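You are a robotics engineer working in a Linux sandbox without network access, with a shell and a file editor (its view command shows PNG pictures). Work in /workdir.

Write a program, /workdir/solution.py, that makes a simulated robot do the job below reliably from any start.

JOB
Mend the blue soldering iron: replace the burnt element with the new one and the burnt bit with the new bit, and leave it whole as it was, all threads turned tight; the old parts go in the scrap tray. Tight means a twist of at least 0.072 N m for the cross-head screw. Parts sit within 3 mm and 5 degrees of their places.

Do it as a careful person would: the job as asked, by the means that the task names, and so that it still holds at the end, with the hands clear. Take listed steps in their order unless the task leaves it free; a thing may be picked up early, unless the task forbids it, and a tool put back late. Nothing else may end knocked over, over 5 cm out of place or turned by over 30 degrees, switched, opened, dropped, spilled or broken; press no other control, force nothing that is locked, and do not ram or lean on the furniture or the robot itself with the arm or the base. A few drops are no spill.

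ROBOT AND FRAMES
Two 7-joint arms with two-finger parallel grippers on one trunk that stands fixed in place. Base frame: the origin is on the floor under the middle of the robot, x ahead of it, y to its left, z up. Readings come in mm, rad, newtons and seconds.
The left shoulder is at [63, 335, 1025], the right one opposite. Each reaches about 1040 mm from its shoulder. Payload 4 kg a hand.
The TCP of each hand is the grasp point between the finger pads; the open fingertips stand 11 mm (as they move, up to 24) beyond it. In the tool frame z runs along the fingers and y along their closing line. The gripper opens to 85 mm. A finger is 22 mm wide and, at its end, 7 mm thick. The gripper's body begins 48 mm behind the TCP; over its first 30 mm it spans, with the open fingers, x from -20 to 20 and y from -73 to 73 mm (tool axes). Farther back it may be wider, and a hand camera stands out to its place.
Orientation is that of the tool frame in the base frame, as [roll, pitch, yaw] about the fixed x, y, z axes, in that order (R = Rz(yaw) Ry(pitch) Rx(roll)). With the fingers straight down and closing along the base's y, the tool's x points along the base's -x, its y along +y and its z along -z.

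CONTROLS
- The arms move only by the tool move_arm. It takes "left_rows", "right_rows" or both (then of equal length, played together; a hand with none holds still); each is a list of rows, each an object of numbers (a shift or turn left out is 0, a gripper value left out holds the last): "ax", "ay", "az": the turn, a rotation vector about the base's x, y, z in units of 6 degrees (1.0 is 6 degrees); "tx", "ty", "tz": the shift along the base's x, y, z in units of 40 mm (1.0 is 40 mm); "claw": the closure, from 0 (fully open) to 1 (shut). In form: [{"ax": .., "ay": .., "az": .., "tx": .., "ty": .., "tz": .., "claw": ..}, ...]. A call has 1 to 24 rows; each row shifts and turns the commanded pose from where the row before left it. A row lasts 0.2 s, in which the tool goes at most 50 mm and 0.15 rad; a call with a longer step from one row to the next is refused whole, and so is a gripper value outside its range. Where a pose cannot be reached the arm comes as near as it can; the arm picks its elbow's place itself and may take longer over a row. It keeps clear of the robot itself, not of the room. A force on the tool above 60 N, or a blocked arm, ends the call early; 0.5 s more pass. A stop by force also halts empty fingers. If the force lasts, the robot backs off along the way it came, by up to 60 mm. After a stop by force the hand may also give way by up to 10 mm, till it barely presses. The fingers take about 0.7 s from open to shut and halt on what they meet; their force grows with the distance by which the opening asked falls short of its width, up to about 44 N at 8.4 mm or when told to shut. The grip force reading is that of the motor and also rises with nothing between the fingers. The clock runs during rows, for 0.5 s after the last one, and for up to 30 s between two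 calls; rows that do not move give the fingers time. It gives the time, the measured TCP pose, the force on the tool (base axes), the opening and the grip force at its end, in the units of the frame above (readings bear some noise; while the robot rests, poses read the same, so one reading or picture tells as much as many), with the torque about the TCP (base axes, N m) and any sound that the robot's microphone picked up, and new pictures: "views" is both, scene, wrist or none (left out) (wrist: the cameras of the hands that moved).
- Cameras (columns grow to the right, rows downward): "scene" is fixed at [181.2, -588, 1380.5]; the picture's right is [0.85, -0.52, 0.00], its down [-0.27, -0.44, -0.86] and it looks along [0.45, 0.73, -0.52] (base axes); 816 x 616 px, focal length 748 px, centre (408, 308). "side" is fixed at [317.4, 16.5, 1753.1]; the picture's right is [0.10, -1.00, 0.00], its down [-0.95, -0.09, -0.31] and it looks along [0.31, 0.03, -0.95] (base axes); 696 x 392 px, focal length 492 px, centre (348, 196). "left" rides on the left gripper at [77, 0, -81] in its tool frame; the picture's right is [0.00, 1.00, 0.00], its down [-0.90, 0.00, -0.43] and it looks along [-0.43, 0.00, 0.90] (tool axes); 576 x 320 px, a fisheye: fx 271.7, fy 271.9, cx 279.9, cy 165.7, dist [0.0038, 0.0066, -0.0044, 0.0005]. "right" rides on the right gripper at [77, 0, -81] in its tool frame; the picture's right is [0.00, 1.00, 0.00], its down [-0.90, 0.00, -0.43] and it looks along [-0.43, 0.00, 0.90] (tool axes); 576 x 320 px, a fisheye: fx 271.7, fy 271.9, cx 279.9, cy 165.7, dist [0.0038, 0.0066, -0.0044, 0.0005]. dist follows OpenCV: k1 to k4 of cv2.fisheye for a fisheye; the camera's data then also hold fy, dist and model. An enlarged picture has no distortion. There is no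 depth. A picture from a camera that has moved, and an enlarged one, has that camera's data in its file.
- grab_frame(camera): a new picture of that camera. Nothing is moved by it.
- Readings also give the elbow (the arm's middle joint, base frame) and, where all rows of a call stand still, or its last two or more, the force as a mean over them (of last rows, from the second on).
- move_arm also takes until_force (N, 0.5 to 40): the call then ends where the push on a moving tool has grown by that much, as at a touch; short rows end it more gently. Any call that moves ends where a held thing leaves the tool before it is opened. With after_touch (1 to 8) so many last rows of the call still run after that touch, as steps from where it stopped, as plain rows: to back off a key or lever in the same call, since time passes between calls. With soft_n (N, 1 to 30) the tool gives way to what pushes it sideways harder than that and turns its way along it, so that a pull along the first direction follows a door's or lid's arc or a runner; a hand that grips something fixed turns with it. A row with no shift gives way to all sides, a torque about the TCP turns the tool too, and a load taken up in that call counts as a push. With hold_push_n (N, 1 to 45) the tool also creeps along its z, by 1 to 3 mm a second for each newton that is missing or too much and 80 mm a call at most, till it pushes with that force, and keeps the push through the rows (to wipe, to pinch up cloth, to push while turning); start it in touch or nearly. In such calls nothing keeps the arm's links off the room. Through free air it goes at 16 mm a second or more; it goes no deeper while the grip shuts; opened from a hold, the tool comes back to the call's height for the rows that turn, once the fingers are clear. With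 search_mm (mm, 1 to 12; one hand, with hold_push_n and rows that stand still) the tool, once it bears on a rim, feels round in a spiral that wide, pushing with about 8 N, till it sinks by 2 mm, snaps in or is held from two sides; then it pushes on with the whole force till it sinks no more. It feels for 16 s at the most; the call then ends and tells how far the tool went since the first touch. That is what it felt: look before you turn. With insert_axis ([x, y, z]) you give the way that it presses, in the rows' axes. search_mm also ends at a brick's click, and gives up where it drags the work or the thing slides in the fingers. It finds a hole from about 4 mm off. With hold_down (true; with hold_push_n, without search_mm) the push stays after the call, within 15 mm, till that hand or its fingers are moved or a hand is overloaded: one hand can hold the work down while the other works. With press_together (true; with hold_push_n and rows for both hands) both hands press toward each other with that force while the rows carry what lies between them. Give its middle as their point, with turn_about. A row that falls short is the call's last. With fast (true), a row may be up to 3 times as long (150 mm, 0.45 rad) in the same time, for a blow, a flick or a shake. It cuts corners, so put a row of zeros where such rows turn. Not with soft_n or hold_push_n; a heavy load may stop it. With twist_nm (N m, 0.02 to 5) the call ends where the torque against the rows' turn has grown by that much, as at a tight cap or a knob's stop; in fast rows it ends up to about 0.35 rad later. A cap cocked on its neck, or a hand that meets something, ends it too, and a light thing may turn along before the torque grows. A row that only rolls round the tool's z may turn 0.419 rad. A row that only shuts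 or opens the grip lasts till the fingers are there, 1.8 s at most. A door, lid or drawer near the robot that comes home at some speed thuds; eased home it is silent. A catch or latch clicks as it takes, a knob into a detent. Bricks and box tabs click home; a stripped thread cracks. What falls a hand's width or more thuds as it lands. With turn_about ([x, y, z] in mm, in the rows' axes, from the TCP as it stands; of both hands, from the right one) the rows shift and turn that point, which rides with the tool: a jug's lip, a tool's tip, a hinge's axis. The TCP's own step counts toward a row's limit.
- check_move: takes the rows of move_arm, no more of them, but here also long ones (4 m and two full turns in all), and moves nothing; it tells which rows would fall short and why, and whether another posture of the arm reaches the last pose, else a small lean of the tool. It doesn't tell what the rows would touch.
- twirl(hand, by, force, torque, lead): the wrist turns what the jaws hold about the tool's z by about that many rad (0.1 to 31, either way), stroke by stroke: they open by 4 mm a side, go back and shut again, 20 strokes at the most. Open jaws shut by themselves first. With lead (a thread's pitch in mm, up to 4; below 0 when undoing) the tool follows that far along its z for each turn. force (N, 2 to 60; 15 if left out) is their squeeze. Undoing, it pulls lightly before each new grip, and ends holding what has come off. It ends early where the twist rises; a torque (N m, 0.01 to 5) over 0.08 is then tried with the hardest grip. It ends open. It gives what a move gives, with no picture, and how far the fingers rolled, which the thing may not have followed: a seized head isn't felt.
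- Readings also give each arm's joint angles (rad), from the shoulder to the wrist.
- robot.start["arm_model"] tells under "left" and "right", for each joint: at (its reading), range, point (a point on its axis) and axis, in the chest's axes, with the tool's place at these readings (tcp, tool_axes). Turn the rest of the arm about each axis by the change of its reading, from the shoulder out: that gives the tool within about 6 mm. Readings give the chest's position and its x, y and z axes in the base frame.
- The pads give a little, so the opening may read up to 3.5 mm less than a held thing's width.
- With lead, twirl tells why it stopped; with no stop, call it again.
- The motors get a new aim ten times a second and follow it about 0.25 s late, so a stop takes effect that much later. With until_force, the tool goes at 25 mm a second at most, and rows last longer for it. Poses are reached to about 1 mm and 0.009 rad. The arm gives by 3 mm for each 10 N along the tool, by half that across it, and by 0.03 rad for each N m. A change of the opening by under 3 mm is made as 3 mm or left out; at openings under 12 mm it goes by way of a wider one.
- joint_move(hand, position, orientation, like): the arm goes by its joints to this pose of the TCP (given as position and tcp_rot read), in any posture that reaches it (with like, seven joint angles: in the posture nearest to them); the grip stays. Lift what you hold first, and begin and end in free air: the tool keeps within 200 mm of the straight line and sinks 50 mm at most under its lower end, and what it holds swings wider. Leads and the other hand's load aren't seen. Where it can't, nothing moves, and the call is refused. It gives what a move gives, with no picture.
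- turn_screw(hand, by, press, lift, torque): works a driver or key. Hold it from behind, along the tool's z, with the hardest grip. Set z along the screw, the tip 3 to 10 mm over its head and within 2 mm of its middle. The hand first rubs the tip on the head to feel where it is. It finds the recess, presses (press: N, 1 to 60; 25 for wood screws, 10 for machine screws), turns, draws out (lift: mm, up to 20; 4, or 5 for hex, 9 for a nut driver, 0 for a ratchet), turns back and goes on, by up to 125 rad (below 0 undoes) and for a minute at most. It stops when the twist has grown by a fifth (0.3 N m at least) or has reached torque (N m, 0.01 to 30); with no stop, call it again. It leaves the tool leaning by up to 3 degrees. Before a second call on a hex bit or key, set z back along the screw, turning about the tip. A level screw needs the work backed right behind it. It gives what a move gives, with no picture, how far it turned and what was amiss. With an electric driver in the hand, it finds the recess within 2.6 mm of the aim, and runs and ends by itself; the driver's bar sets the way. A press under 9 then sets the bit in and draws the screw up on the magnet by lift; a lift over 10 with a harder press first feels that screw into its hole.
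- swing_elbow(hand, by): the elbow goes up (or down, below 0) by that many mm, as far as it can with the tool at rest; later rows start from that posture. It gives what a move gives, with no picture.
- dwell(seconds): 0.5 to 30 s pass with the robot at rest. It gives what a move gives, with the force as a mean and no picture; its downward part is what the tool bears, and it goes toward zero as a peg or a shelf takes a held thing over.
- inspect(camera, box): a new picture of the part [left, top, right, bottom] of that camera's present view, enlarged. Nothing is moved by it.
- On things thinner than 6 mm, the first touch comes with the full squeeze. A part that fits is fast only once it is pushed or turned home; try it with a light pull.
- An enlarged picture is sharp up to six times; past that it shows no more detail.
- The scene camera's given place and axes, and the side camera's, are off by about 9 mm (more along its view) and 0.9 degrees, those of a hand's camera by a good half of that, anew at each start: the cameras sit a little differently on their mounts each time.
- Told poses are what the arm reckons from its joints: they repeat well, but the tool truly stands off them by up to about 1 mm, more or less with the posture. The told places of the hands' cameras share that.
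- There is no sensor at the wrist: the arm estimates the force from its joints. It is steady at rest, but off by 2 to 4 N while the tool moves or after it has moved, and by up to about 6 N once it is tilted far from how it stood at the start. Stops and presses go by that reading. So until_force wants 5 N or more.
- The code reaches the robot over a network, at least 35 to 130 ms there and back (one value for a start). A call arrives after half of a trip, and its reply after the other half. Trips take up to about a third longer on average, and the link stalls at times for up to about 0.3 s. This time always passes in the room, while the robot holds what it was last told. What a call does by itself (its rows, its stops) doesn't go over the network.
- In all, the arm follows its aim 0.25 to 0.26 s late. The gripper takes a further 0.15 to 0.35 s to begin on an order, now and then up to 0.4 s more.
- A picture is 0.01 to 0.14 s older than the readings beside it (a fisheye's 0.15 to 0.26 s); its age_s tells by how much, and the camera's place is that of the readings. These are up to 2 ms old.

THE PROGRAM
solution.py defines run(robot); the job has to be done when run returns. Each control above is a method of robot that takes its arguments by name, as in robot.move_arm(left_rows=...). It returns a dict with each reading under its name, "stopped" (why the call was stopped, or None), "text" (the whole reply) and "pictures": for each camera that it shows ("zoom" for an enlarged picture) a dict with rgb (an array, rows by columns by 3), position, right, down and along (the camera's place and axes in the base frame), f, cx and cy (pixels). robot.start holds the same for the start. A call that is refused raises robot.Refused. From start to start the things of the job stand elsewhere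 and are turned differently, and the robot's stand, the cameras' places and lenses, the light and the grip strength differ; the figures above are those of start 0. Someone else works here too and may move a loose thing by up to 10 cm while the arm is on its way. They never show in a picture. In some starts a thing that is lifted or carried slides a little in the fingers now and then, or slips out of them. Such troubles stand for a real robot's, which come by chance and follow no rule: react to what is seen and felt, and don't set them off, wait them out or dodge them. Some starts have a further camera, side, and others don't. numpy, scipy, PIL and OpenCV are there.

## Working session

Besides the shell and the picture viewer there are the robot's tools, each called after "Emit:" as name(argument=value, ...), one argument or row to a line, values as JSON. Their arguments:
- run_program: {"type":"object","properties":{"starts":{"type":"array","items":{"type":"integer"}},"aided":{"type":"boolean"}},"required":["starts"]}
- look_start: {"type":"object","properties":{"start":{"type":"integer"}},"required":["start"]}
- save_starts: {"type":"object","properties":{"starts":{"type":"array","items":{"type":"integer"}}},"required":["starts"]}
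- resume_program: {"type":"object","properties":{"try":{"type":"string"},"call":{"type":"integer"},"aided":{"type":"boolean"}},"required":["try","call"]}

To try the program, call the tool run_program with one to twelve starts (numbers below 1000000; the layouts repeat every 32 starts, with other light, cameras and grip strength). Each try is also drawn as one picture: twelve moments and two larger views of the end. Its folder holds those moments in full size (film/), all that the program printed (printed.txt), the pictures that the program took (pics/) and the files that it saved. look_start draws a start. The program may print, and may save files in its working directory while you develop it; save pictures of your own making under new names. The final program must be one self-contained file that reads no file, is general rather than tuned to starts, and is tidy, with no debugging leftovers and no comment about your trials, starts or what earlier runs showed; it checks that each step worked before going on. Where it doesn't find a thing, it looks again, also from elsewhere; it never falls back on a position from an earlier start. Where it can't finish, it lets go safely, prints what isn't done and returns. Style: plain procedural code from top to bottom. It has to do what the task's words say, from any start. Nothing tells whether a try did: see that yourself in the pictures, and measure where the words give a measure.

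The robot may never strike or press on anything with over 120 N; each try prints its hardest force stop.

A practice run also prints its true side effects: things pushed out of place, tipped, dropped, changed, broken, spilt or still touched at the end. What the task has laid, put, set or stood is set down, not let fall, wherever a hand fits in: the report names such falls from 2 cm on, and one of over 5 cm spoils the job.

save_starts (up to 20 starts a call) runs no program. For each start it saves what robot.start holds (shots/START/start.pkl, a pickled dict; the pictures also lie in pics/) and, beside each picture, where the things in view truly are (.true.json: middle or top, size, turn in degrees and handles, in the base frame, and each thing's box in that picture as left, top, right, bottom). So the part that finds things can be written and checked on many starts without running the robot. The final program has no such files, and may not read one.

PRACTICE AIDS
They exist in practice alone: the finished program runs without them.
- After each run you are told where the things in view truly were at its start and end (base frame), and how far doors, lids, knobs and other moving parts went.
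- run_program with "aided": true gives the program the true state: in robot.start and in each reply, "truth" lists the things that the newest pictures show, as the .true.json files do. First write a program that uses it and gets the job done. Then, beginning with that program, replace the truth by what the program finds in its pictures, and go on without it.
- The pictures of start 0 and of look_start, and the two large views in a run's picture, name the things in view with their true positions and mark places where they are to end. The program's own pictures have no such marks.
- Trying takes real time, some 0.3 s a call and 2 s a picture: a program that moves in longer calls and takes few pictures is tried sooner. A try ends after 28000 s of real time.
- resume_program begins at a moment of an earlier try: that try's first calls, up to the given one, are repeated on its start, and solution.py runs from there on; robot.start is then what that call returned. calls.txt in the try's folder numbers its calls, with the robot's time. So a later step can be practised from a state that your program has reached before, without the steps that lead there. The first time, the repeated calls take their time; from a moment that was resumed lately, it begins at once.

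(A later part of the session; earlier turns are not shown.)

```bash
cd /workdir && cat src/p6.py src/p7.py
```

```text
# ---------------------------------------------------------------- finding the things

SCREWS = {"first screw": 180, "second screw": 300, "third screw": 60}       # their bearings on the iron
# Feet of the parts in their hosts' frames; the iron's origin is the middle of the flange's top.
ELEMENT_SEAT, BIT_SEAT, SPARE_BIT_SEAT = (0, 0, -12.5), (0, 0, 64), (45, 0, 6)
TIGHT, LOOSE = -9.5, -4.5
WORK_AREA = (620, 0), (215, 520)
OVERVIEWS = ((600, 250, 1100, 170, 5), (500, 230, 1080, 170, 30), (470, 70, 1120, 180, 25), (580, 330, 1080, 90, 25),
             (560, 260, 1090, 20, 0))


def upright(point):
    return np.array(point, float), np.eye(3)


def screw_seat(name, height):
    return upright(22 * heading(SCREWS[name]) + height * UP)


def put_on(name, host, seat):
    things[name], hosts[name] = join(things[host], seat), host


def group(name):
    """The names of a thing's host and of all that sits on it, the host first."""
    host = hosts.get(name, name)
    return [host] + [guest for guest in things if hosts.get(guest) == host]


def parts_of(names):
    return [(kind_of(name), things[name]) for name in names]


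def move_group(names, frame):
    things.update(zip(names, [own for _, own in carried(parts_of(names), frame)]))


def overviews(hand, askew=0):
    views = []
    park(other_hand(hand))
    for x, y, z, side, tilt in OVERVIEWS:
        begin_route(hand, [[(np.array([x, y * SIDE[hand], z], float), tool_axes(side * SIDE[hand] + askew, tilt))]], width(hand))
        views.append(snap(hand, (120, 0, 440, 320)))
    park(hand)
    return views


def survey():
    """Calibrate both cameras and find all the things of the job."""
    views, heights = [], []
    for hand in HANDS:
        own = overviews(hand)
        pad_views = [snap(hand, (130, 180, 430, 320))]
        set_fingers(hand, 8)
        pad_views.append(snap(hand, (230, 180, 330, 280)))
        set_fingers(hand, 85)
        heights.append(calibrate(hand, own, pad_views))
        views += own
    state["bench"], state["first views"] = np.mean(heights), list(views)
    guests = {"iron": {"old element": upright(ELEMENT_SEAT), "old bit": upright(BIT_SEAT),
                       **{name: screw_seat(name, TIGHT) for name in SCREWS}},
              "spares": {"new bit": upright(SPARE_BIT_SEAT)}}
    for name in ("iron", "tray", "rack", "spares", "driver", "new element"):
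        parts = [(kind_of(name), upright((0, 0, 0)))] + [(kind_of(guest), seat) for guest, seat in guests.get(name, {}).items()]
        frame, quality = search(views, parts, *WORK_AREA)
        if quality < 0.5:
            views += overviews("left", 25) + overviews("right", 25)
            frame, quality = search(views, parts, *WORK_AREA)
        if quality < 0.45:
            raise Failed("the %s was not found" % name)
        things[name] = frame
        for guest, seat in guests.get(name, {}).items():
            put_on(guest, name, seat)
    decoys[:] = place(things["iron"], [(x, y, 0) for x in (-24, 48) for y in (-40, 40)])       # the stand's own screws


def sight(hand, name, rise=0):
    """Measure where a thing's host stands now; gives the view if it was seen. On the iron it looks so high up."""
    names = group(name)
    parts, shape = parts_of(names), SHAPES[kind_of(names[0])]
    middle = place(parts[0][1], shape["spot"])
    if names[0] == "iron":
        view = look(hand, middle + (10 + rise / 2) * UP, 45 + 0.6 * rise)
        frame, quality = refine([view], parts, (2, 2, 2, 0, 0, 0.7))
    else:
        view = look(hand, middle, shape["size"] + 70)
        lean = 2 * (parts[0][1][1][2, 2] < 0.9)
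        near = refine([view], parts, (2, 2, 2, lean, lean, 10 if "profile" in shape else 2))
        far = search([view], parts, middle[:2], [min(3 * shape["size"], 110)] * 2)
        frame, quality = far if far[1] > near[1] + 0.05 else near
        if shape is SHAPES["element"] and quality > 0.45:
            frame = refine([view], carried(parts, frame), (0, 0, 0, 0, 0, 30))[0]
        if shape is SHAPES["tray"] and frame[1][:, 0] @ parts[0][1][1][:, 0] < 0:
            frame = spun(frame, 180)
    if quality > 0.45:
        move_group(names, frame)
    return view if quality > 0.45 else None


def seen_at(view, name):
    """Whether a part is seen where it should sit on its host; its pose is brought up to date."""
    frame, quality = refine([view], parts_of([name]), (0.4, 0.4, 1.5, 0.7, 0.7, 2 if kind_of(name) == "element" else 0))
    if quality > 0.27:
        things[name] = frame
    return quality > 0.27


def confirm(hand, name, rise=0):
    """Look for a thing where it should be, also from higher up, else search the bench; tell whether it was there."""
    for attempt in range(3):
        if attempt:
            shift_by(hand, 30 * UP - 15 * pose(hand)[1][:, 2], step=10, until_force=10)
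        view = sight(hand, name, rise)
        if view and (name not in hosts or seen_at(view, name)):
            return True
    lost = name if view else group(name)[0]
    if lost == "iron":
        raise Failed("the iron is not seen")
    hunt(lost, things[lost][0])
    return False


def look_over(spot, height, reach, tilts):
    """Views of all within reach of a spot on the bench; with the tool's tilt at 25 the camera looks straight down."""
    hand, target, views = HANDS[bool(spot[1] < 0)], np.array([*spot, state["bench"]]), []
    park(other_hand(hand))
    for tilt in tilts:
        routes = [[backed((target, tool_axes(side, tilt)), height + more)] for side in range(100, 280, 20) for more in (0, 60, 130)]
        eyes = np.array([place(tool, MOUNT[0]) for tool, in routes])
        hidden = np.min([gaps(target + share * (eyes - target), 0) for share in np.linspace(0.15, 0.8, 14)], 0) < 5
        with contextlib.suppress(NoWay):
            begin_route(hand, routes, width(hand), extra=np.arange(len(routes)) % 3 + 2 * hidden)
            if hand not in held and width(hand) < 80:
                set_fingers(hand, 85)
            views.append(look(hand, target, reach))
    return views


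def sightings(parts, place_lost):
    """Look over the bench, from the place where a thing was lost outward, and closely at all that seems to be it."""
    shape, passed = SHAPES[parts[0][0]], []
    height, stride = (170, 130) if shape["grain"] < 3 else (270, 190)
    spots = itertools.product(*[np.arange(middle - half + 50, middle + half, stride) for middle, half in zip(*WORK_AREA)])
    for spot in [place_lost[:2]] + sorted(spots, key=lambda spot: np.linalg.norm(spot - place_lost[:2])):
        views = look_over(spot, height, 200, [25])
        for _ in range(3 * len(views)):
            frame, quality = search(views, parts, spot, (200, 200), passed)
            if quality < 0.38:
                break
            passed.append(place(frame, shape["spot"]))
            closer = look_over(passed[-1][:2], height, shape["size"] + 45, [25, 55])
            if closer:
                yield search(closer, parts, passed[-1][:2], (40, 40))


def hunt(name, place_lost):
    """Find a thing anywhere on the bench."""
    hosts.pop(name, None)
    names, best = group(name), (None, 0.4)
    last_known = {each: things.pop(each) for each in names if each in things}
    parts = [(kind_of(each), last_known.get(each, upright(place_lost))) for each in names]
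    for found in sightings(parts, place_lost):
        best = max(best, found, key=lambda each: each[1])
        if best[1] > 0.5:
            break
    if best[0] is None:
        things.update(last_known)
        raise Failed("the %s was not found again" % name)
    things.update(zip(names, [own for _, own in carried(parts, best[0])]))
    for hand in HANDS:
        park(hand)


# ---------------------------------------------------------------- taking, carrying and setting down

# Grips as (tilt of the tool against the part's axis, height on the part, where that point lies in the tool frame).
GRIPS = {
    ("screw", "standing"): [(74, 11.5, (-11.7, 0, 22.1)), (66, 11.5, (-11.4, 0, 23.6))],
    ("screw", "lying"): [(90, 11.5, (-11, 0, 21.5))],
    ("bit", "standing"): [(75, 39, (0, 0, 18)), (62, 41, (0, 0, 18))],
    ("bit", "lying"): [(90, 39, (0, 0, 21.5))],
    ("element", "standing"): [(tilt, 32, (0, 0, 15)) for tilt in (70, 58)] + [(80, 65, (0, 0, 15))],
    ("element", "lying"): [(75, 32, (0, 0, 15)), (88, 55, (0, 0, 15))],
    ("driver", "lying"): [(90, 86, (0, 0, 13))],
}
# Holds for a thing that is hard to get at: height on the part, thickness there and the fingers' skew against its axis.
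HOLDS = {"screw": [(14, 9, 0), (9.5, 19, 90)], "bit": [(39, 8, 0), (12, 8, 0), (31, 62, 90)],
         "element": [(55, 18, 0), (32, 18, 0), (85, 18, 0)], "driver": [(86, 27, 0), (35, 33, 0), (125, 6, 0)]}
OPENING = {"screw": 17, "bit": 22, "element": 40, "driver": 42}
DEEPEST = {"screw": 9.5, "bit": 23, "element": 11, "driver": 0}      # how far a part goes into a hole


def grip_pose(frame, toward, tilt, height, spot):
    """The tool's pose for a grip on a round part, with the wrist in the direction toward."""
    axes = frame[1] @ tool_axes(bearing(toward @ frame[1]), tilt)
    return place(frame, (0, 0, height)) - axes @ spot, axes


def stands(frame):
    return frame[1][2, 2] > 0.7


def lies(frame):
    return abs(frame[1][2, 2]) < 0.7


def on_iron(frame):
    off = frame[0] - things["iron"][0]
    return np.linalg.norm(off[:2]) < 30 and off[2] > -20


def rise_of(frame):
    """How far over the flange there is something to see, if the work is on the iron."""
    return max((frame[0] - things["iron"][0])[2], 0)


def clear_of_tube(name, frame, tool):
    """A screw on the iron can be reached only from the outside."""
    if kind_of(name) != "screw" or not on_iron(frame):
        return True
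    return unit((frame[0] - things["iron"][0])[:2]) @ unit(-tool[1][:2, 2]) > np.cos(np.radians(35))


def ways_to_take(name, grip):
    """Directions for the wrist, and for each the route into the grip and up."""
    frame = things[name]
    towards = [heading(side) for side in range(0, 360, 6)] if stands(frame) else [UP]
    tools = [(toward, grip_pose(frame, toward, *grip)) for toward in towards]
    tools = [(toward, tool) for toward, tool in tools if clear_of_tube(name, frame, tool)]
    return [toward for toward, _ in tools], [[backed(tool, 55), tool, shifted(tool, 30 * UP)] for _, tool in tools]


def ways_to_set(name, grasp, goals):
    """Numbers and spins of the goals, and for each the route: look-out, before, above, at the goal and away."""
    kind, choices, routes = kind_of(name), [], []
    for number, goal in enumerate(goals):
        spins = range(0, 360, 60 if kind == "element" else 6) if stands(goal) else [bearing(UP @ goal[1]) - bearing(-grasp[1][2])]
        for spin in spins:
            tool = join(spun(goal, spin), invert(grasp))
            if clear_of_tube(name, goal, tool):
                above = shifted(tool, (DEEPEST[kind] + 14 if stands(goal) else 100) * UP)
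                before = look_out = shifted(above, -70 * stands(goal) * unit(tool[1][:, 2] * (1, 1, 0)))
                if on_iron(goal):
                    look_out = things["iron"][0] - tool[1] @ (-10, 55 * (kind == "element"), 125), tool[1]
                choices.append((number, spin))
                routes.append([look_out, before, above, tool, backed(tool, 55)])
    return choices, routes


def choose_grip(name, goals, hands):
    """The cost, hand and grip that do best both for taking the thing and for setting it at one of the goals."""
    kind, rated = kind_of(name), []
    for hand in hands:
        for rank, grip in enumerate(GRIPS[kind, "standing" if stands(things[name]) else "lying"]):
            routes = ways_to_take(name, grip)[1]
            taking = rate_routes(hand, routes, OPENING[kind], [name])[0].min()
            setting = 15 * (taking > 10)
            if goals and not setting:
                grasp = join(invert(routes[0][1]), things[name])
                setting = rate_routes(hand, ways_to_set(name, grasp, goals)[1], OPENING[kind], [name])[0].min()
            rated.append((taking + setting + 0.4 * rank, hand, grip))
    return min(rated, key=lambda each: each[0])


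def see_grasp(hand, view=None, spread=(1.5, 0.3, 1.5, 0.3, 2, 0.3)):
    """Measure how the held thing lies between the fingers; spread is in the tool's axes. Tell whether it was seen."""
    name, grasp = held[hand]
    shape = SHAPES[kind_of(name)]
    view = view or look(hand, place(join(pose(hand), grasp), shape["spot"]), shape["size"] + 15)
    tool = pose(hand)
    parts = [("pivot", join(tool, upright((0, 0, 16)))), (kind_of(name), join(tool, grasp))]
    near, far = refine([view], parts, spread), refine([view], parts, 2.5 * np.array(spread))
    frame, quality = far if far[1] > near[1] + 0.08 else near
    if quality > 0.3:
        frame = carried(parts, frame)[1][1]
        if kind_of(name) == "element":
            frame = refine([view], [("element", frame)], (0, 0, 0, 0, 0, 6))[0]
        held[hand] = name, join(invert(tool), frame)
    return quality > 0.3


def back_off(hand, opening, distance):
    set_fingers(hand, opening)
    move_to(hand, backed(pose(hand), distance), step=15)


def grip_and_lift(hand, name, tool, spot, thinnest, thickest):
    """Move into the grip, shut the fingers and lift; tell whether the thing came along, else back off."""
    kind, opening = kind_of(name), width(hand)
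    stopped = move_to(hand, backed(tool, 30)) or move_to(hand, backed(tool, 3), step=5, until_force=8)
    if not stopped:
        settle(hand, spot, place(tool, spot), 0.7, 3)
        set_fingers(hand, 0)
    if stopped or not thinnest < width(hand) < thickest:
        back_off(hand, opening, 55)
        return False
    frame, host = things.pop(name), hosts.pop(name, None)
    homes.setdefault(name, frame)
    sideways = (place(tool, spot) - place(pose(hand), spot)) @ tool[1][:, 1]
    held[hand] = name, shifted(join(invert(pose(hand)), frame), -sideways * Y)
    if shift_by(hand, (DEEPEST[kind] + 12) * UP, step=4, until_force=15 if kind == "screw" else 40):
        del held[hand]
        things[name] = frame
        hosts.update({name: host} if host else {})
        back_off(hand, opening, 55)
        raise Failed("the %s does not come off" % name)
    return True


def loose_grip(name, hold, side, tilt):
    """A grip with the pads' lowest corner: the tool's pose and the spot in its frame; side counts from a lying part's axis."""
    (height, thickness, skew), frame = hold, things[name]
    axes = tool_axes(side + lies(frame) * (bearing(frame[1][:, 2]) + skew), tilt)
    inset = (min(THICKNESS[kind_of(name)] / 2, 9) - 1) / np.abs(axes[2]).sum()
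    spot = np.array([inset - 11, 0, fingertip(thickness) - inset])
    return (place(frame, (0, 0, height)) - axes @ spot, axes), spot


def set_in_the_open(hand, spot, tilt):
    """Set the held thing down on a free place that both hands reach; it is held at that spot of the tool frame."""
    name, grasp = held[hand]
    body = place(grasp, np.linspace(0, SHAPES[kind_of(name)]["profile"][-1][0], 9)[:, None] * UP)
    options = []
    for x, y, side in itertools.product((480, 520, 560), range(-300, 301, 40), range(0, 360, 45)):
        axes = tool_axes(side, tilt)
        tool = np.array([x, y, state["bench"] + 12]) - axes @ spot, axes
        points = place(tool, body)
        room = min(gaps(points, 0, bench=False).min(), points[:, 0].min() - 390, 90)
        options.append((0.005 * abs(y) + 0.1 * (90 - room), tool))
    costs, tools = zip(*sorted(options, key=lambda each: each[0])[:60])
    tool = tools[begin_route(hand, [[shifted(tool, 80 * UP), tool] for tool in tools], width(hand) + 12, extra=np.array(costs))]
    shift_by(hand, -110 * UP, step=3, until_force=6)
    del held[hand]
    back_off(hand, width(hand) + 12, 90)
    hunt(name, place(tool, spot))


def lay_in_the_open(name):
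    """Move a thing that is hard to get at to a free place, gripping it from whatever side there is room."""
    holds, sides, rated = HOLDS[kind_of(name)], list(itertools.product((0, 180), (0, 25, 45, 62))), []
    if not lies(things[name]):
        holds, sides = holds[:1], list(itertools.product(range(0, 360, 15), (45, 62)))
    for hand, (rank, hold) in itertools.product(HANDS, enumerate(holds)):
        tools = [loose_grip(name, hold, *side)[0] for side in sides]
        routes = [[backed(tool, 55), tool, shifted(tool, 30 * UP)] for tool in tools]
        rated.append((rate_routes(hand, routes, hold[1] + 10, [name])[0].min() + 0.5 * rank, hand, hold, routes))
    _, hand, hold, routes = min(rated, key=lambda each: each[0])
    park(other_hand(hand))
    set_fingers(hand, hold[1] + 10)
    best = begin_route(hand, routes, hold[1] + 10, [name])
    if confirm(hand, name):
        (tool, spot), tilt = loose_grip(name, hold, *sides[best]), sides[best][1] * lies(things[name])
        if close(tool, routes[best][1], 5, 10) and grip_and_lift(hand, name, tool, spot, 3.5, hold[1] + 3):
            set_in_the_open(hand, spot, tilt)


def take(name, goals=(), hands=HANDS):
    """Find a thing, grip it and lift it clear; gives the hand."""
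    kind = kind_of(name)
    if name not in things:
        hunt(name, np.array([*WORK_AREA[0], state["bench"]]))
    for misses in range(9):
        cost, hand, grip = choose_grip(name, goals, hands)
        loose = name not in hosts
        if cost > 15 and hosts.get(name) != "iron" or loose and (misses % 4 == 3 or kind == "screw" and not lies(things[name])):
            lay_in_the_open(name)
            continue
        park(other_hand(hand))
        set_fingers(hand, OPENING[kind])
        towards, routes = ways_to_take(name, grip)
        best = begin_route(hand, routes, OPENING[kind], [name])
        if confirm(hand, name, rise_of(things[name])):
            tool = grip_pose(things[name], towards[best], *grip)
            if close(tool, routes[best][1], 10, 7) and grip_and_lift(hand, name, tool, grip[2], THICKNESS[kind] - 2.5, THICKNESS[kind] + 2.5):
                return hand
    raise Failed("the %s could not be taken" % name)


def lower_into(hand, goal, depth):
    """Put the held part's foot into a hole of that depth, trying a little to each side if it lands on the rim."""
    foot, axes = held[hand][1][0], pose(hand)[1]
    forward, across = unit(axes[:, 2] * (1, 1, 0)), axes[:, 1]
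    for off in (0, 1.3 * forward, -1.3 * forward, 1.3 * across, -1.3 * across):
        mouth = goal[0] + depth * UP + off
        for height in (8, 5):
            shift_by(hand, mouth + height * UP - place(pose(hand), foot))
        settle(hand, foot, mouth + 2.5 * UP, 0.6, 3)
        shift_by(hand, -(depth + 6) * UP, step=2, until_force=6)
        short = (place(pose(hand), foot) - goal[0])[2]
        if 1 < short < depth - 3:
            shift_by(hand, -(short + 4) * UP, step=2, until_force=12, soft_n=3)
            short = (place(pose(hand), foot) - goal[0])[2]
        if short < max(2.4, depth / 3):
            return True
        shift_by(hand, (depth - short + 10) * UP, step=4)
    return False


def deliver(hand, host, seats, depth=0):
    """Set the held thing on one of the seats, given in the host's frame, and let go; depth is that of a seat's hole."""
    name = held[hand][0]
    kind = kind_of(name)
    for _ in range(6):
        goals = [join(things[host], seat) if host else seat for seat in seats]
        choices, routes = ways_to_set(name, held[hand][1], goals)
        best = begin_route(hand, routes, width(hand))
        (number, spin), (_, before, _, planned, _) = choices[best], routes[best]
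        if host and not confirm(hand, host, rise_of(goals[number])):
            continue
        see_grasp(hand)
        goal = spun(join(things[host], seats[number]) if host else seats[number], spin)
        tool = join(goal, invert(held[hand][1]))
        if not close(tool, planned, 10, 2.5):
            continue
        if depth:
            move_to(hand, before)
            done = not move_to(hand, shifted(tool, (DEEPEST[kind] + 14) * UP), until_force=10) and lower_into(hand, goal, depth)
        else:
            move_to(hand, shifted(tool, 15 * UP), until_force=10)
            shift_by(hand, -35 * UP, step=3, until_force=6)
            done = (pose(hand)[0] - tool[0])[2] < 6
        if done:
            del held[hand]
            things[name] = goal
            hosts.update({name: host} if depth else {})
            back_off(hand, OPENING[kind], 55 if depth else 90)
            return
        shift_by(hand, 15 * UP)
    raise Failed("the %s could not be set down" % name)
```

```bash
cd /workdir && cat src/p8.py src/p9.py src/dev.py drops.py
```

```text
# ---------------------------------------------------------------- the driver

STROKE_RISE = 0.6       # of a screw in one stroke of 270 degrees


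def driver_grip(hand, frame):
    """The right hand takes the driver across its collar, the left one from behind."""
    if hand == "right":
        return grip_pose(frame, UP, *GRIPS["driver", "lying"][0])
    return join(spun(frame, bearing(UP @ frame[1])), upright((0, 0, 43)))


def pass_driver(giver):
    """Hand the driver over to the other hand."""
    taker, meeting = other_hand(giver), (np.array([450, 30, state["bench"] + 220]), tool_axes(90, 88))
    park(taker)
    set_fingers(taker, 60)
    begin_route(giver, [[driver_grip(giver, meeting)]], width(giver))
    see_grasp(giver, spread=(2, 0.5, 2, 0.5, 2, 0.5))
    frame = join(pose(giver), held[giver][1])
    begin_route(taker, [[backed(driver_grip(taker, frame), 75)]], 60)
    found, quality = refine([look(taker, place(frame, (0, 0, 70)), 90)], [("driver", frame)], (2, 2, 2, 0.7, 0.7, 0))
    frame = found if quality > 0.3 else frame
    tool = driver_grip(taker, frame)
    stopped = move_to(taker, tool, step=8, until_force=10)
    settle(taker, (0, 0, 0), tool[0], 0.8, 2)
    set_fingers(taker, 60 if stopped else 0)
    check_grip(giver)
    if not 20 < width(taker) < 38:
        set_fingers(taker, 60)
        move_to(taker, backed(tool, 75))
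        raise Failed("the driver could not be handed over")
    held[taker] = "driver", join(invert(pose(taker)), frame)
    del held[giver]
    set_fingers(giver, 60)
    move_to(giver, backed(pose(giver), 75))
    check_grip(taker)


def driver_tip():
    return place(held["left"][1], (0, 0, 204))


def spin_driver(axis, degrees, rise=0, **how):
    """Turn the driver about its tip, rising by so much meanwhile; tell why that was stopped, if it was."""
    calls = 1 if how.get("fast") else 3
    count = int(abs(degrees) / 13) + 1
    rows = [row(axis * rise / count / calls, axis * np.radians(degrees) / count / calls)] * count + [row()] * 2
    for _ in range(calls):
        stopped = play("left", rows, turn_about=(pose("left")[1] @ driver_tip()).tolist(), **how)
        if stopped:
            return stopped
    return ""


def take_stations(name, way):
    """The right hand goes to watch a screw from the side, the left one holds the driver high over it.

    The driver leans toward the shoulder as far as the arm's reach asks for. Gives the tool's axes for the work.
    """
    head, iron = place(join(things["iron"], screw_seat(name, LOOSE)), (0, 0, 19)), things["iron"][0]
    sides = [bearing(head - iron) + s * a for s in (-1, 1) for a in range(60, 121, 10)]
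    watches = [[(head + 5 * UP - tool_axes(side, 78) @ (15, 0, 90), tool_axes(side, 78))] for side in sides]
    if rate_routes("right", watches, width("right"))[0].min() > 5:
        park("left")
    side = sides[begin_route("right", watches, width("right"))]
    inward = bearing(chain("left", reading("left", "joint angles")[None])[2][0, 1] - head)
    options, routes = [], []
    for lean, aside in [(0, 0), *itertools.product((2.5, 5, 7, 9, 11), (-25, 0, 25))]:
        hinge = heading(inward + 90 + aside)
        leant = about(hinge, lean)
        if np.linalg.norm((head + 80 * leant @ UP - iron)[:2]) < 15.5:
            continue
        for roll in side + np.add.outer((90, 270), (-25, 0, 25)).ravel():
            turns = [leant @ tool_axes(roll + way * quarter, 0) for quarter in (0, 90, 180, 270)]
            stations = [(95, about(hinge, 9) @ turns[0])] + [(15, axes) for axes in turns]
            routes.append([(head + height * UP - axes @ driver_tip(), axes) for height, axes in stations])
            options.append((0.04 * lean ** 2, turns[0]))
    return options[begin_route("left", routes, width("left"), extra=np.array([cost for cost, _ in options]))][1]


def watch(name, iron_seen, spread=(2.5, 0.05, 3, 0.02, 1.5, 0)):
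    """See the driver's tip and the screw from the side; gives how high the screw stands over its tight place.

    iron_seen is where the right hand sees the iron; it ties that hand's view to the left hand's.
    """
    seat = join(things["iron"], screw_seat(name, TIGHT))
    feet = seat[0] + np.outer(np.arange(-1.5, 6.5, 0.1), UP)
    for _ in range(3):
        view = look("right", place(things[name], (0, 0, 32)), 48)
        view["tool"] = shifted(view["tool"], things["iron"][0] - iron_seen)
        score = rate_poses([view], [("head", seat)], feet, np.tile(seat[1], (len(feet), 1, 1)), 0.3, 0.7)
        frame, quality = refine([view], [("screw", (feet[score.argmax()], seat[1]))], (0.6, 0.6, 0.1, 1.5, 1.5, 0))
        if see_grasp("left", view, spread) and quality > 0.27:
            things[name] = frame
            return (frame[0] - seat[0])[2]
        spread = 1.5 * np.array(spread)
    raise Failed("the %s or the driver's tip is not seen" % name)


def driver_sits_well():
    position, axes = held["left"][1]
    grip = position + 43 * axes[:, 2]
    return abs(grip[0]) < 6 and -12 < grip[2] < 16 and axes[2, 2] > np.cos(np.radians(4))


def aim_driver(name, axes, way):
    """Bring the driver's tip over a screw and measure both from several sides; gives where the right hand sees the iron."""
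    axis = -axes[:, 2]
    sight("left", "iron")
    move_to("left", (place(things[name], (0, 0, 19)) + 18 * axis - axes @ driver_tip(), axes), step=8, until_force=10)
    seen, quality = refine([look("right", things["iron"][0] + 10 * UP, 48)], parts_of(group("iron")), (2, 2, 2, 0, 0, 0.3))
    if quality < 0.4 or not sight("left", "iron"):
        raise Failed("the iron is not seen")
    watch(name, seen[0])
    shift_by("left", place(things[name], (0, 0, 19)) + 12 * axis - place(pose("left"), driver_tip()))
    first = things["iron"]
    spin_driver(axis, 180 * way, fast=True)
    if sight("left", "iron"):       # the camera's errors cancel between opposite sides
        move_group(group("iron"), ((first[0] + things["iron"][0]) / 2, first[1]))
    watch(name, seen[0])
    spin_driver(axis, -90 * way, fast=True)
    watch(name, seen[0], (0.05, 1, 0.05, 0.5, 0.02, 0))
    spin_driver(axis, -90 * way, fast=True)
    return seen[0]


def stroke(name, axis, way, **how):
    """One turn of the driver through 270 degrees; tell whether the twist against it stopped it."""
    head, start = place(things[name], (0, 0, 19)), pose("left")[1]
    shift_by("left", head + 5 * axis - place(pose("left"), driver_tip()))
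    settle("left", driver_tip(), head + 2 * axis, 0.8, 3)
    play("left", [row(-4.5 * axis)] * 2 + [row()])
    stopped = spin_driver(axis, 270 * way, STROKE_RISE * way, **how)
    if not stopped and abs(driver_tip()[0]) > 1.2:       # set the driver straight in the fingers, with the screw as the pivot
        shift_by("left", np.clip(0.7 * driver_tip()[0], -3, 3) * pose("left")[1][:, 0])
    turned = (way * np.degrees(turn_between(start, pose("left")[1]) @ axis) + 30) % 360 - 30
    shift_by("left", 16 * axis)
    spin_driver(axis, -way * (turned if stopped else 270), fast=True)
    return "torque" in stopped


def drive(name, way):
    """Undo (way 1) or tighten (way -1) a screw; tell whether that is done, or the driver has to be gripped anew."""
    axes = take_stations(name, way)
    axis, high = -axes[:, 2], pose("left")
    iron_seen, stops, undone = aim_driver(name, axes, way), 0, 0
    for _ in range(25):
        height = watch(name, iron_seen)
        undone = max(height, undone + STROKE_RISE) if height > 3.7 else height      # a free screw rises no further
        done = undone > 6.1 if way > 0 else stops > 1 and height < 1.8
        if done or not driver_sits_well():
            move_to("left", high, step=10)
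            return done
        if way > 0:
            stroke(name, axis, way, fast=True)
        else:
            stops = stops + 1 if stroke(name, axis, way, fast=not stops, twist_nm=0.5) else 0
    move_to("left", high, step=10)
    raise Failed("the %s does not turn" % name)


def drive_all(way, waiting):
    """Fetch the driver, undo or tighten the screws in the list, striking them off, and put the driver back."""
    for _ in range(40):
        try:
            if not held and not waiting and "driver" not in homes:
                return
            if not held:
                take("driver", hands=["right"])
            elif "right" in held and not waiting:
                park("left")
                deliver("right", None, [shifted(homes["driver"], 6 * UP)])
                del homes["driver"]
                park("right")
            elif "right" in held:
                pass_driver("right")
            elif not waiting or not driver_sits_well():
                pass_driver("left")
            elif drive(waiting[0], way):
                del waiting[0]
        except Dropped as lost:
            hunt(*lost.args)
    raise Failed("the work with the driver could not be finished")


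# ---------------------------------------------------------------- the job

def tray_seats(kind, across):
    """Poses for a part just over the tray's floor."""
    (tilt, height, _), length = SHAPES[kind]["rests"][-1], SHAPES[kind]["profile"][-1][0]
    turns = [about(UP, yaw) @ about(Y, tilt) for yaw in (0, 180)]
    return [((0, across, 14 + height) - axes @ (0, 0, length / 2), axes) for axes in turns]


def in_tray(name):
    middle = place(things[name], SHAPES[kind_of(name)]["spot"])
    return (np.abs(place(invert(things["tray"]), middle)) < (72, 52, 35)).all()


def find_dropped(name, place_lost, holes):
    """A part that fell near one of the holes is looked for there when it is taken again, any other on the bench."""
    _, host, frame = min([(np.linalg.norm((frame[0] - place_lost)[:2]), host, frame) for host, frame in holes]
                                + [(90, None, None)], key=lambda each: each[0])
    if host:
        hosts[name], things[name] = host, frame
    else:
        hunt(name, place_lost)


def carry(name, host, seats, depth=0):
    """Take a part to one of the seats on a host, and see that it is there."""
    for _ in range(6):
        holes = [(hosts[name], things[name])] if name in hosts else []
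        try:
            hand = take(name, [join(things[host], seat) for seat in seats])
            deliver(hand, host, seats, depth)
            seat = things[name]
            if depth:
                placed = confirm(hand, name, rise_of(seat)) and things[name][0][2] < seat[0][2] + 1.8
            else:
                placed = confirm(hand, host) and in_tray(name)
            park(hand)
        except Dropped as lost:
            find_dropped(*lost.args, holes + [(host, join(things[host], seats[0]))] * bool(depth))
            placed = False
        if placed or name not in hosts and host == ("tray" if in_tray(name) else "rack"):
            return
    raise Failed("the %s does not stay on the %s" % (name, host))


def take_out(name, hole):
    """Move a screw from the iron to a hole of the rack; if it does not come, undo it further."""
    if state.pop("stuck", None) == name:
        drive_all(1, [name])
    try:
        carry(name, "rack", [upright((hole, 0, 12.5))], 9.5)
    except Failed:
        state["stuck"] = name if hosts.get(name) == "iron" else None
        raise


def clear_hands():
    """Set down what a hand holds, the driver at its place and a part in the tray, and move the hands away."""
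    try:
        if "driver" in homes:
            drive_all(1, [])
        for hand, (name, _) in list(held.items()):
            deliver(hand, "tray", tray_seats(kind_of(name), 40))
    except (Failed, state["robot"].Refused):
        for hand in list(held):
            name, grasp = held.pop(hand)
            shift_by(hand, (state["bench"] - pose(hand)[0][2]) * UP, step=5, until_force=6)
            things[name] = join(pose(hand), grasp)
            back_off(hand, width(hand) + 12, 60)
    for hand in HANDS:
        with contextlib.suppress(Failed):
            park(hand)


def steps():
    yield "finding the things", survey, ()
    yield "scrapping the burnt bit", carry, ("old bit", "tray", tray_seats("bit", -30))
    yield "undoing the screws", drive_all, (1, list(SCREWS))
    for name, hole in zip(SCREWS, (-60, -30, 0)):
        yield "taking out the " + name, take_out, (name, hole)
    yield "scrapping the burnt element", carry, ("old element", "tray", tray_seats("element", 14))
    yield "fitting the new element", carry, ("new element", "iron", [upright(ELEMENT_SEAT)], 10.5)
    for name in reversed(SCREWS):
        yield "putting in the " + name, carry, (name, "iron", [screw_seat(name, LOOSE)], 4.5)
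    yield "tightening the screws", drive_all, (-1, list(SCREWS))
    yield "fitting the new bit", carry, ("new bit", "iron", [upright(BIT_SEAT)], 22.5)


def attempt(title, step, args):
    """Do a step, with up to four tries; tell whether it worked."""
    for _ in range(4):
        try:
            step(*args)
            return True
        except (Failed, state["robot"].Refused) as trouble:
            print("Trouble in %s: %s" % (title, trouble))
            clear_hands()
    return False


def run(robot):
    state.update(robot=robot, now=robot.start, arms=robot.start["arm_model"], bench=745.0, mounts=dict.fromkeys(HANDS, MOUNT))
    plan = list(steps())
    for number, step in enumerate(plan):
        if not attempt(*step):
            print("Not done: " + "; ".join(title for title, _, _ in plan[number:]) + ".")
            return
    print("The iron is mended.")


# ================= development only
import pickle
np.set_printoptions(precision=2, suppress=True, linewidth=200)
TRUE = {}
LOG = []
MOVES = []
_call = call
def call(name, **args):
    r = _call(name, **args)
    state['calls'] = state.get('calls', 0) + 1
    seen = {}
    for t in r.get('truth') or []:
        seen.setdefault(t['name'], []).append(t)
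    TRUE.update(seen)
    if 'left_position' in r and name != 'inspect': MOVES.append((state['calls'], name, r['time_s'], {k: r[k] for k in r if k.startswith(('left_', 'right_'))}))
    if r.get('stopped'): print('   STOP', state['calls'], name, r['stopped'].replace('the force on the tool changed by as much as was asked','TOUCH').split('; the commanded')[0][:130])
    extra = [l for l in r['text'].split('\n') if not l.startswith(('left_', 'right_', 'chest', 'time_s', 'stopped', 'truth', 'left joints', 'right joints', 'stops so far')) and l.strip()]
    if extra and name not in ('inspect', 'grab_frame'): print('   TEXT', name, [e[:200] for e in extra])
    return r
_snap = snap
def snap(hand, box):
    before = state['now']['time_s']
    v = _snap(hand, box)
    if state['now']['time_s'] == before and not state.get('warned'): print('INSPECT HAS NO READINGS'); state['warned'] = 1
    v['n'] = state['calls']; v['tag'] = state.get('tag'); v['true'] = {k: list(t) for k, t in TRUE.items()}
    v['things'] = dict(things); v['held'] = dict(held)
    LOG.append(dict(v, rgb=cv2.imencode('.jpg', v['rgb'], [cv2.IMWRITE_JPEG_QUALITY, 97, cv2.IMWRITE_JPEG_SAMPLING_FACTOR, cv2.IMWRITE_JPEG_SAMPLING_FACTOR_444])[1]))
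    return v
def say(tag, h):
    print(tag, 'c', state['calls'], 't', state['now']['time_s'], h, pose(h)[0], 'F', reading(h, 'wrist_force'), 'M', reading(h, 'moment'), 'w', width(h), 'q', reading(h, 'joint angles'))
def dump():
    keys = ('hand', 'tool', 'opening', 'f', 'centre', 'rgb', 'n', 'tag', 'true', 'things', 'held')
    pickle.dump(dict(views=[{k: v[k] for k in keys} for v in LOG], true=TRUE, moves=MOVES, hosts=hosts, state={k: v for k, v in state.items() if k not in ('robot', 'now', 'first views')},
                     now={k: v for k, v in state['now'].items() if k != 'pictures'}, things=things, held=held), open('D.pkl', 'wb'))
_log = open('log.txt', 'w')
def print(*a, **k):
    _log.write(' '.join(str(v) for v in a) + '\n'); _log.flush()
def nearest(name, xy):
    return min(TRUE[name], key=lambda t: np.hypot(*(np.array(t['centre'][:2]) - xy[:2])))
def _fmt(x):
    if isinstance(x, tuple) and len(x) == 2 and isinstance(x[1], np.ndarray) and x[1].shape == (3, 3):
        return '<%s z%s>' % (np.round(x[0], 1), np.round(x[1][:, 2], 3))
    if isinstance(x, np.ndarray) and x.ndim == 2: return ''
    if isinstance(x, dict): return 'view%s' % x.get('n') if 'rgb' in x else str(x)
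    if isinstance(x, (list, tuple)): return '(' + ','.join(_fmt(v) for v in x[:4]) + (',..)' if len(x) > 4 else ')')
    if isinstance(x, (float, np.floating)): return '%.2f' % x
    return str(x)
_depth = [0]
def trace(name, after=None, args=True, pre=False):
    f = globals()[name]
    def g(*a, **k):
        if pre: print(' ' * _depth[0] + '>' + name, _fmt(a) if args else '', 'c', state.get('calls'), 't', state['now']['time_s'])
        _depth[0] += 1
        try: r = f(*a, **k)
        finally: _depth[0] -= 1
        if not pre or r is not None or after: print(' ' * _depth[0] + name, _fmt(a) if args and not pre else '', '->', _fmt(r), after(r, *a, **k) if after else '')
        return r
    globals()[name] = g
FITS = []
_refine = refine
def refine(views, parts, spread):
    r = _refine(views, parts, spread)
    if not state.get('searching') and parts[0][0] != 'pad':
        FITS.append(([v['n'] for v in views], [v['tool'] for v in views], parts, tuple(spread), r, dict(things), {h: (n, join(pose(h), g)) for h, (n, g) in held.items()}))
        print(' ' * _depth[0] + 'fit#%d' % (len(FITS) - 1), 'v', [v['n'] for v in views], [k for k, _ in parts[:2]], 'q %.2f' % r[1], 'd', (r[0][0] - parts[0][1][0]) @ parts[0][1][1], np.degrees(turn_between(parts[0][1][1], r[0][1])) @ parts[0][1][1])
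    return r
_search = search
def search(*a):
    state['searching'] = True
    r = _search(*a)
    state['searching'] = False
    print(' ' * _depth[0] + 'search', a[1][0][0], _fmt(r))
    return r
_rate = rate_routes
_begin = begin_route
def begin_route(hand, routes, opening, skip=(), extra=0):
    c, p = _rate(hand, routes, opening, skip); b = int(np.argmin(c + extra))
    if c[b] > 2.5: print(' ' * _depth[0] + 'route', hand, b, 'cost %.1f' % c[b], routes[b][0][0], p[b])
    globals()['rate_routes'] = lambda *a: (c, p)
    try: return _begin(hand, routes, opening, skip, extra)
    finally: globals()['rate_routes'] = _rate
TN = {'old bit': 'burnt bit', 'old element': 'burnt element', 'driver': 'cross screwdriver'}
def truth(name, p):
    n = 'cross-head screw' if 'screw' in name else TN.get(name, name)
    if n not in TRUE: return ''
    t = nearest(n, p); return 'TRUE %s %s tilt %s yaw %s' % (t['centre'], t.get('foot_top_z'), t.get('tilt'), t.get('yaw'))
def hf(h): return join(pose(h), held[h][1]) if h in held else None
for n in ('take', 'lay_in_the_open', 'deliver', 'pass_driver', 'drive', 'hunt'): trace(n, pre=True, args=n != 'deliver')
trace('choose_grip', args=False)
trace('grip_and_lift', args=False, after=lambda r, h, *a: 'w %s F %s' % (width(h), reading(h, 'wrist_force')))
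trace('lower_into', args=False, after=lambda r, h, g, d: 'foot-goal %s F %s %s' % (hf(h)[0] - g[0], reading(h, 'wrist_force'), truth(held[h][0], g[0])))
trace('stroke', args=False, after=lambda r, n, *a, **k: 't %s %s' % (state['now']['time_s'], truth(n, things[n][0])))
_spin = spin_driver
def spin_driver(axis, degrees, rise=0, **how):
    r = _spin(axis, degrees, rise, **how)
    if rise: print('  spun', 'tip-head', (place(pose('left'), driver_tip()) - place(things[state['screw']], (0, 0, 19))), 'F', reading('left', 'wrist_force'), 'M', reading('left', 'moment'))
    return r
_drive = drive
def drive(name, way):
    state['screw'] = name
    return _drive(name, way)
_js = joint_step
def joint_step(hand, angles):
    r = _js(hand, angles)
    if not r: print('  JOINT STEP FAILED', hand, reading(hand, 'joint angles'), angles)
    return r
trace('take_stations', args=False, after=lambda r, *a: 'lean %.1f' % np.degrees(np.arccos(-r[2, 2])))
trace('confirm')
trace('watch', args=False, after=lambda r, *a: 'tip %s grip %s' % (driver_tip(), place(held['left'][1], (0, 0, 43))))
DROPS = {}
def force_drop(hand, when):
    key = (int(state['tag']), when)
    plan = DROPS.get(str([round(v) for v in state['robot'].start['left_position']]), [])
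    if hand in held and key in plan:
        plan.remove(key)
        print('FORCED DROP', key, held[hand][0], hf(hand)[0])
        set_fingers(hand, 50); call('dwell', seconds=1); check_grip(hand, 'left the tool')
_gl = grip_and_lift
def grip_and_lift(hand, *a):
    r = _gl(hand, *a)
    if r: force_drop(hand, 'lift')
    return r
_sg = see_grasp
def see_grasp(hand, *a, **k):
    force_drop(hand, 'route')
    return _sg(hand, *a, **k)
_hunt = hunt
def hunt(name, p):
    try: _hunt(name, p)
    finally: print('HUNTED', name, _fmt(things.get(name)), [(t['centre'], t['tilt'], t['yaw']) for t in TRUE.get('cross-head screw' if 'screw' in name else TN.get(name, name), [])])
_dump = dump
def dump():
    _dump(); pickle.dump(FITS, open('F.pkl', 'wb'))
def traced(step):
    def g(*a):
        import traceback
        try: return step(*a)
        except Exception:
            print(traceback.format_exc()[-900:]); dump(); raise
    return g
def run(robot):
    import traceback, copy
    t0 = time.time()
    state.update(robot=robot, now=robot.start, bench=745.0, mounts=dict.fromkeys(HANDS, MOUNT), calls=0)
    first = 0
    if RESUME:
        first = RESUME[1]; s, a, b, c = pickle.load(open('/workdir/runs/%s/cp%d.pkl' % RESUME, 'rb'))
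        state.update(s); things.update(a); hosts.update(b); held.update(c)
    else: state['arms'] = robot.start['arm_model']
    try:
        for k, (title, step, args) in enumerate(steps()):
            if k < first or k in SKIP: continue
            if k > LAST: break
            pickle.dump(({k: v for k, v in state.items() if k not in ('robot', 'now', 'first views')}, things, hosts, held), open('cp%d.pkl' % k, 'wb'))
            print('=== step', k, title, 'call', state['calls'], 't', state['now']['time_s'], 'real', int(time.time() - t0))
            state['tag'] = 'survey' if k == 0 else str(k)
            if not attempt(title, traced(step), args): print('GAVE UP'); break
        print('=== END call', state['calls'], 't', state['now']['time_s'], 'real', int(time.time() - t0))
        pickle.dump(({k: v for k, v in state.items() if k not in ('robot', 'now', 'first views')}, things, hosts, held), open('cp%d.pkl' % k, 'wb'))
    except Exception:
        print(traceback.format_exc()[-1500:])
    dump()
DROPS.update({'[432, 159, 1123]': [(3, 'lift'), (3, 'route'), (4, 'route'), (6, 'lift'), (8, 'route'), (9, 'lift'), (12, 'route')], '[298, 230, 1243]': [(3, 'route'), (4, 'lift'), (5, 'lift'), (7, 'route'), (8, 'route'), (10, 'route'), (12, 'lift'), (12, 'route')]})
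```

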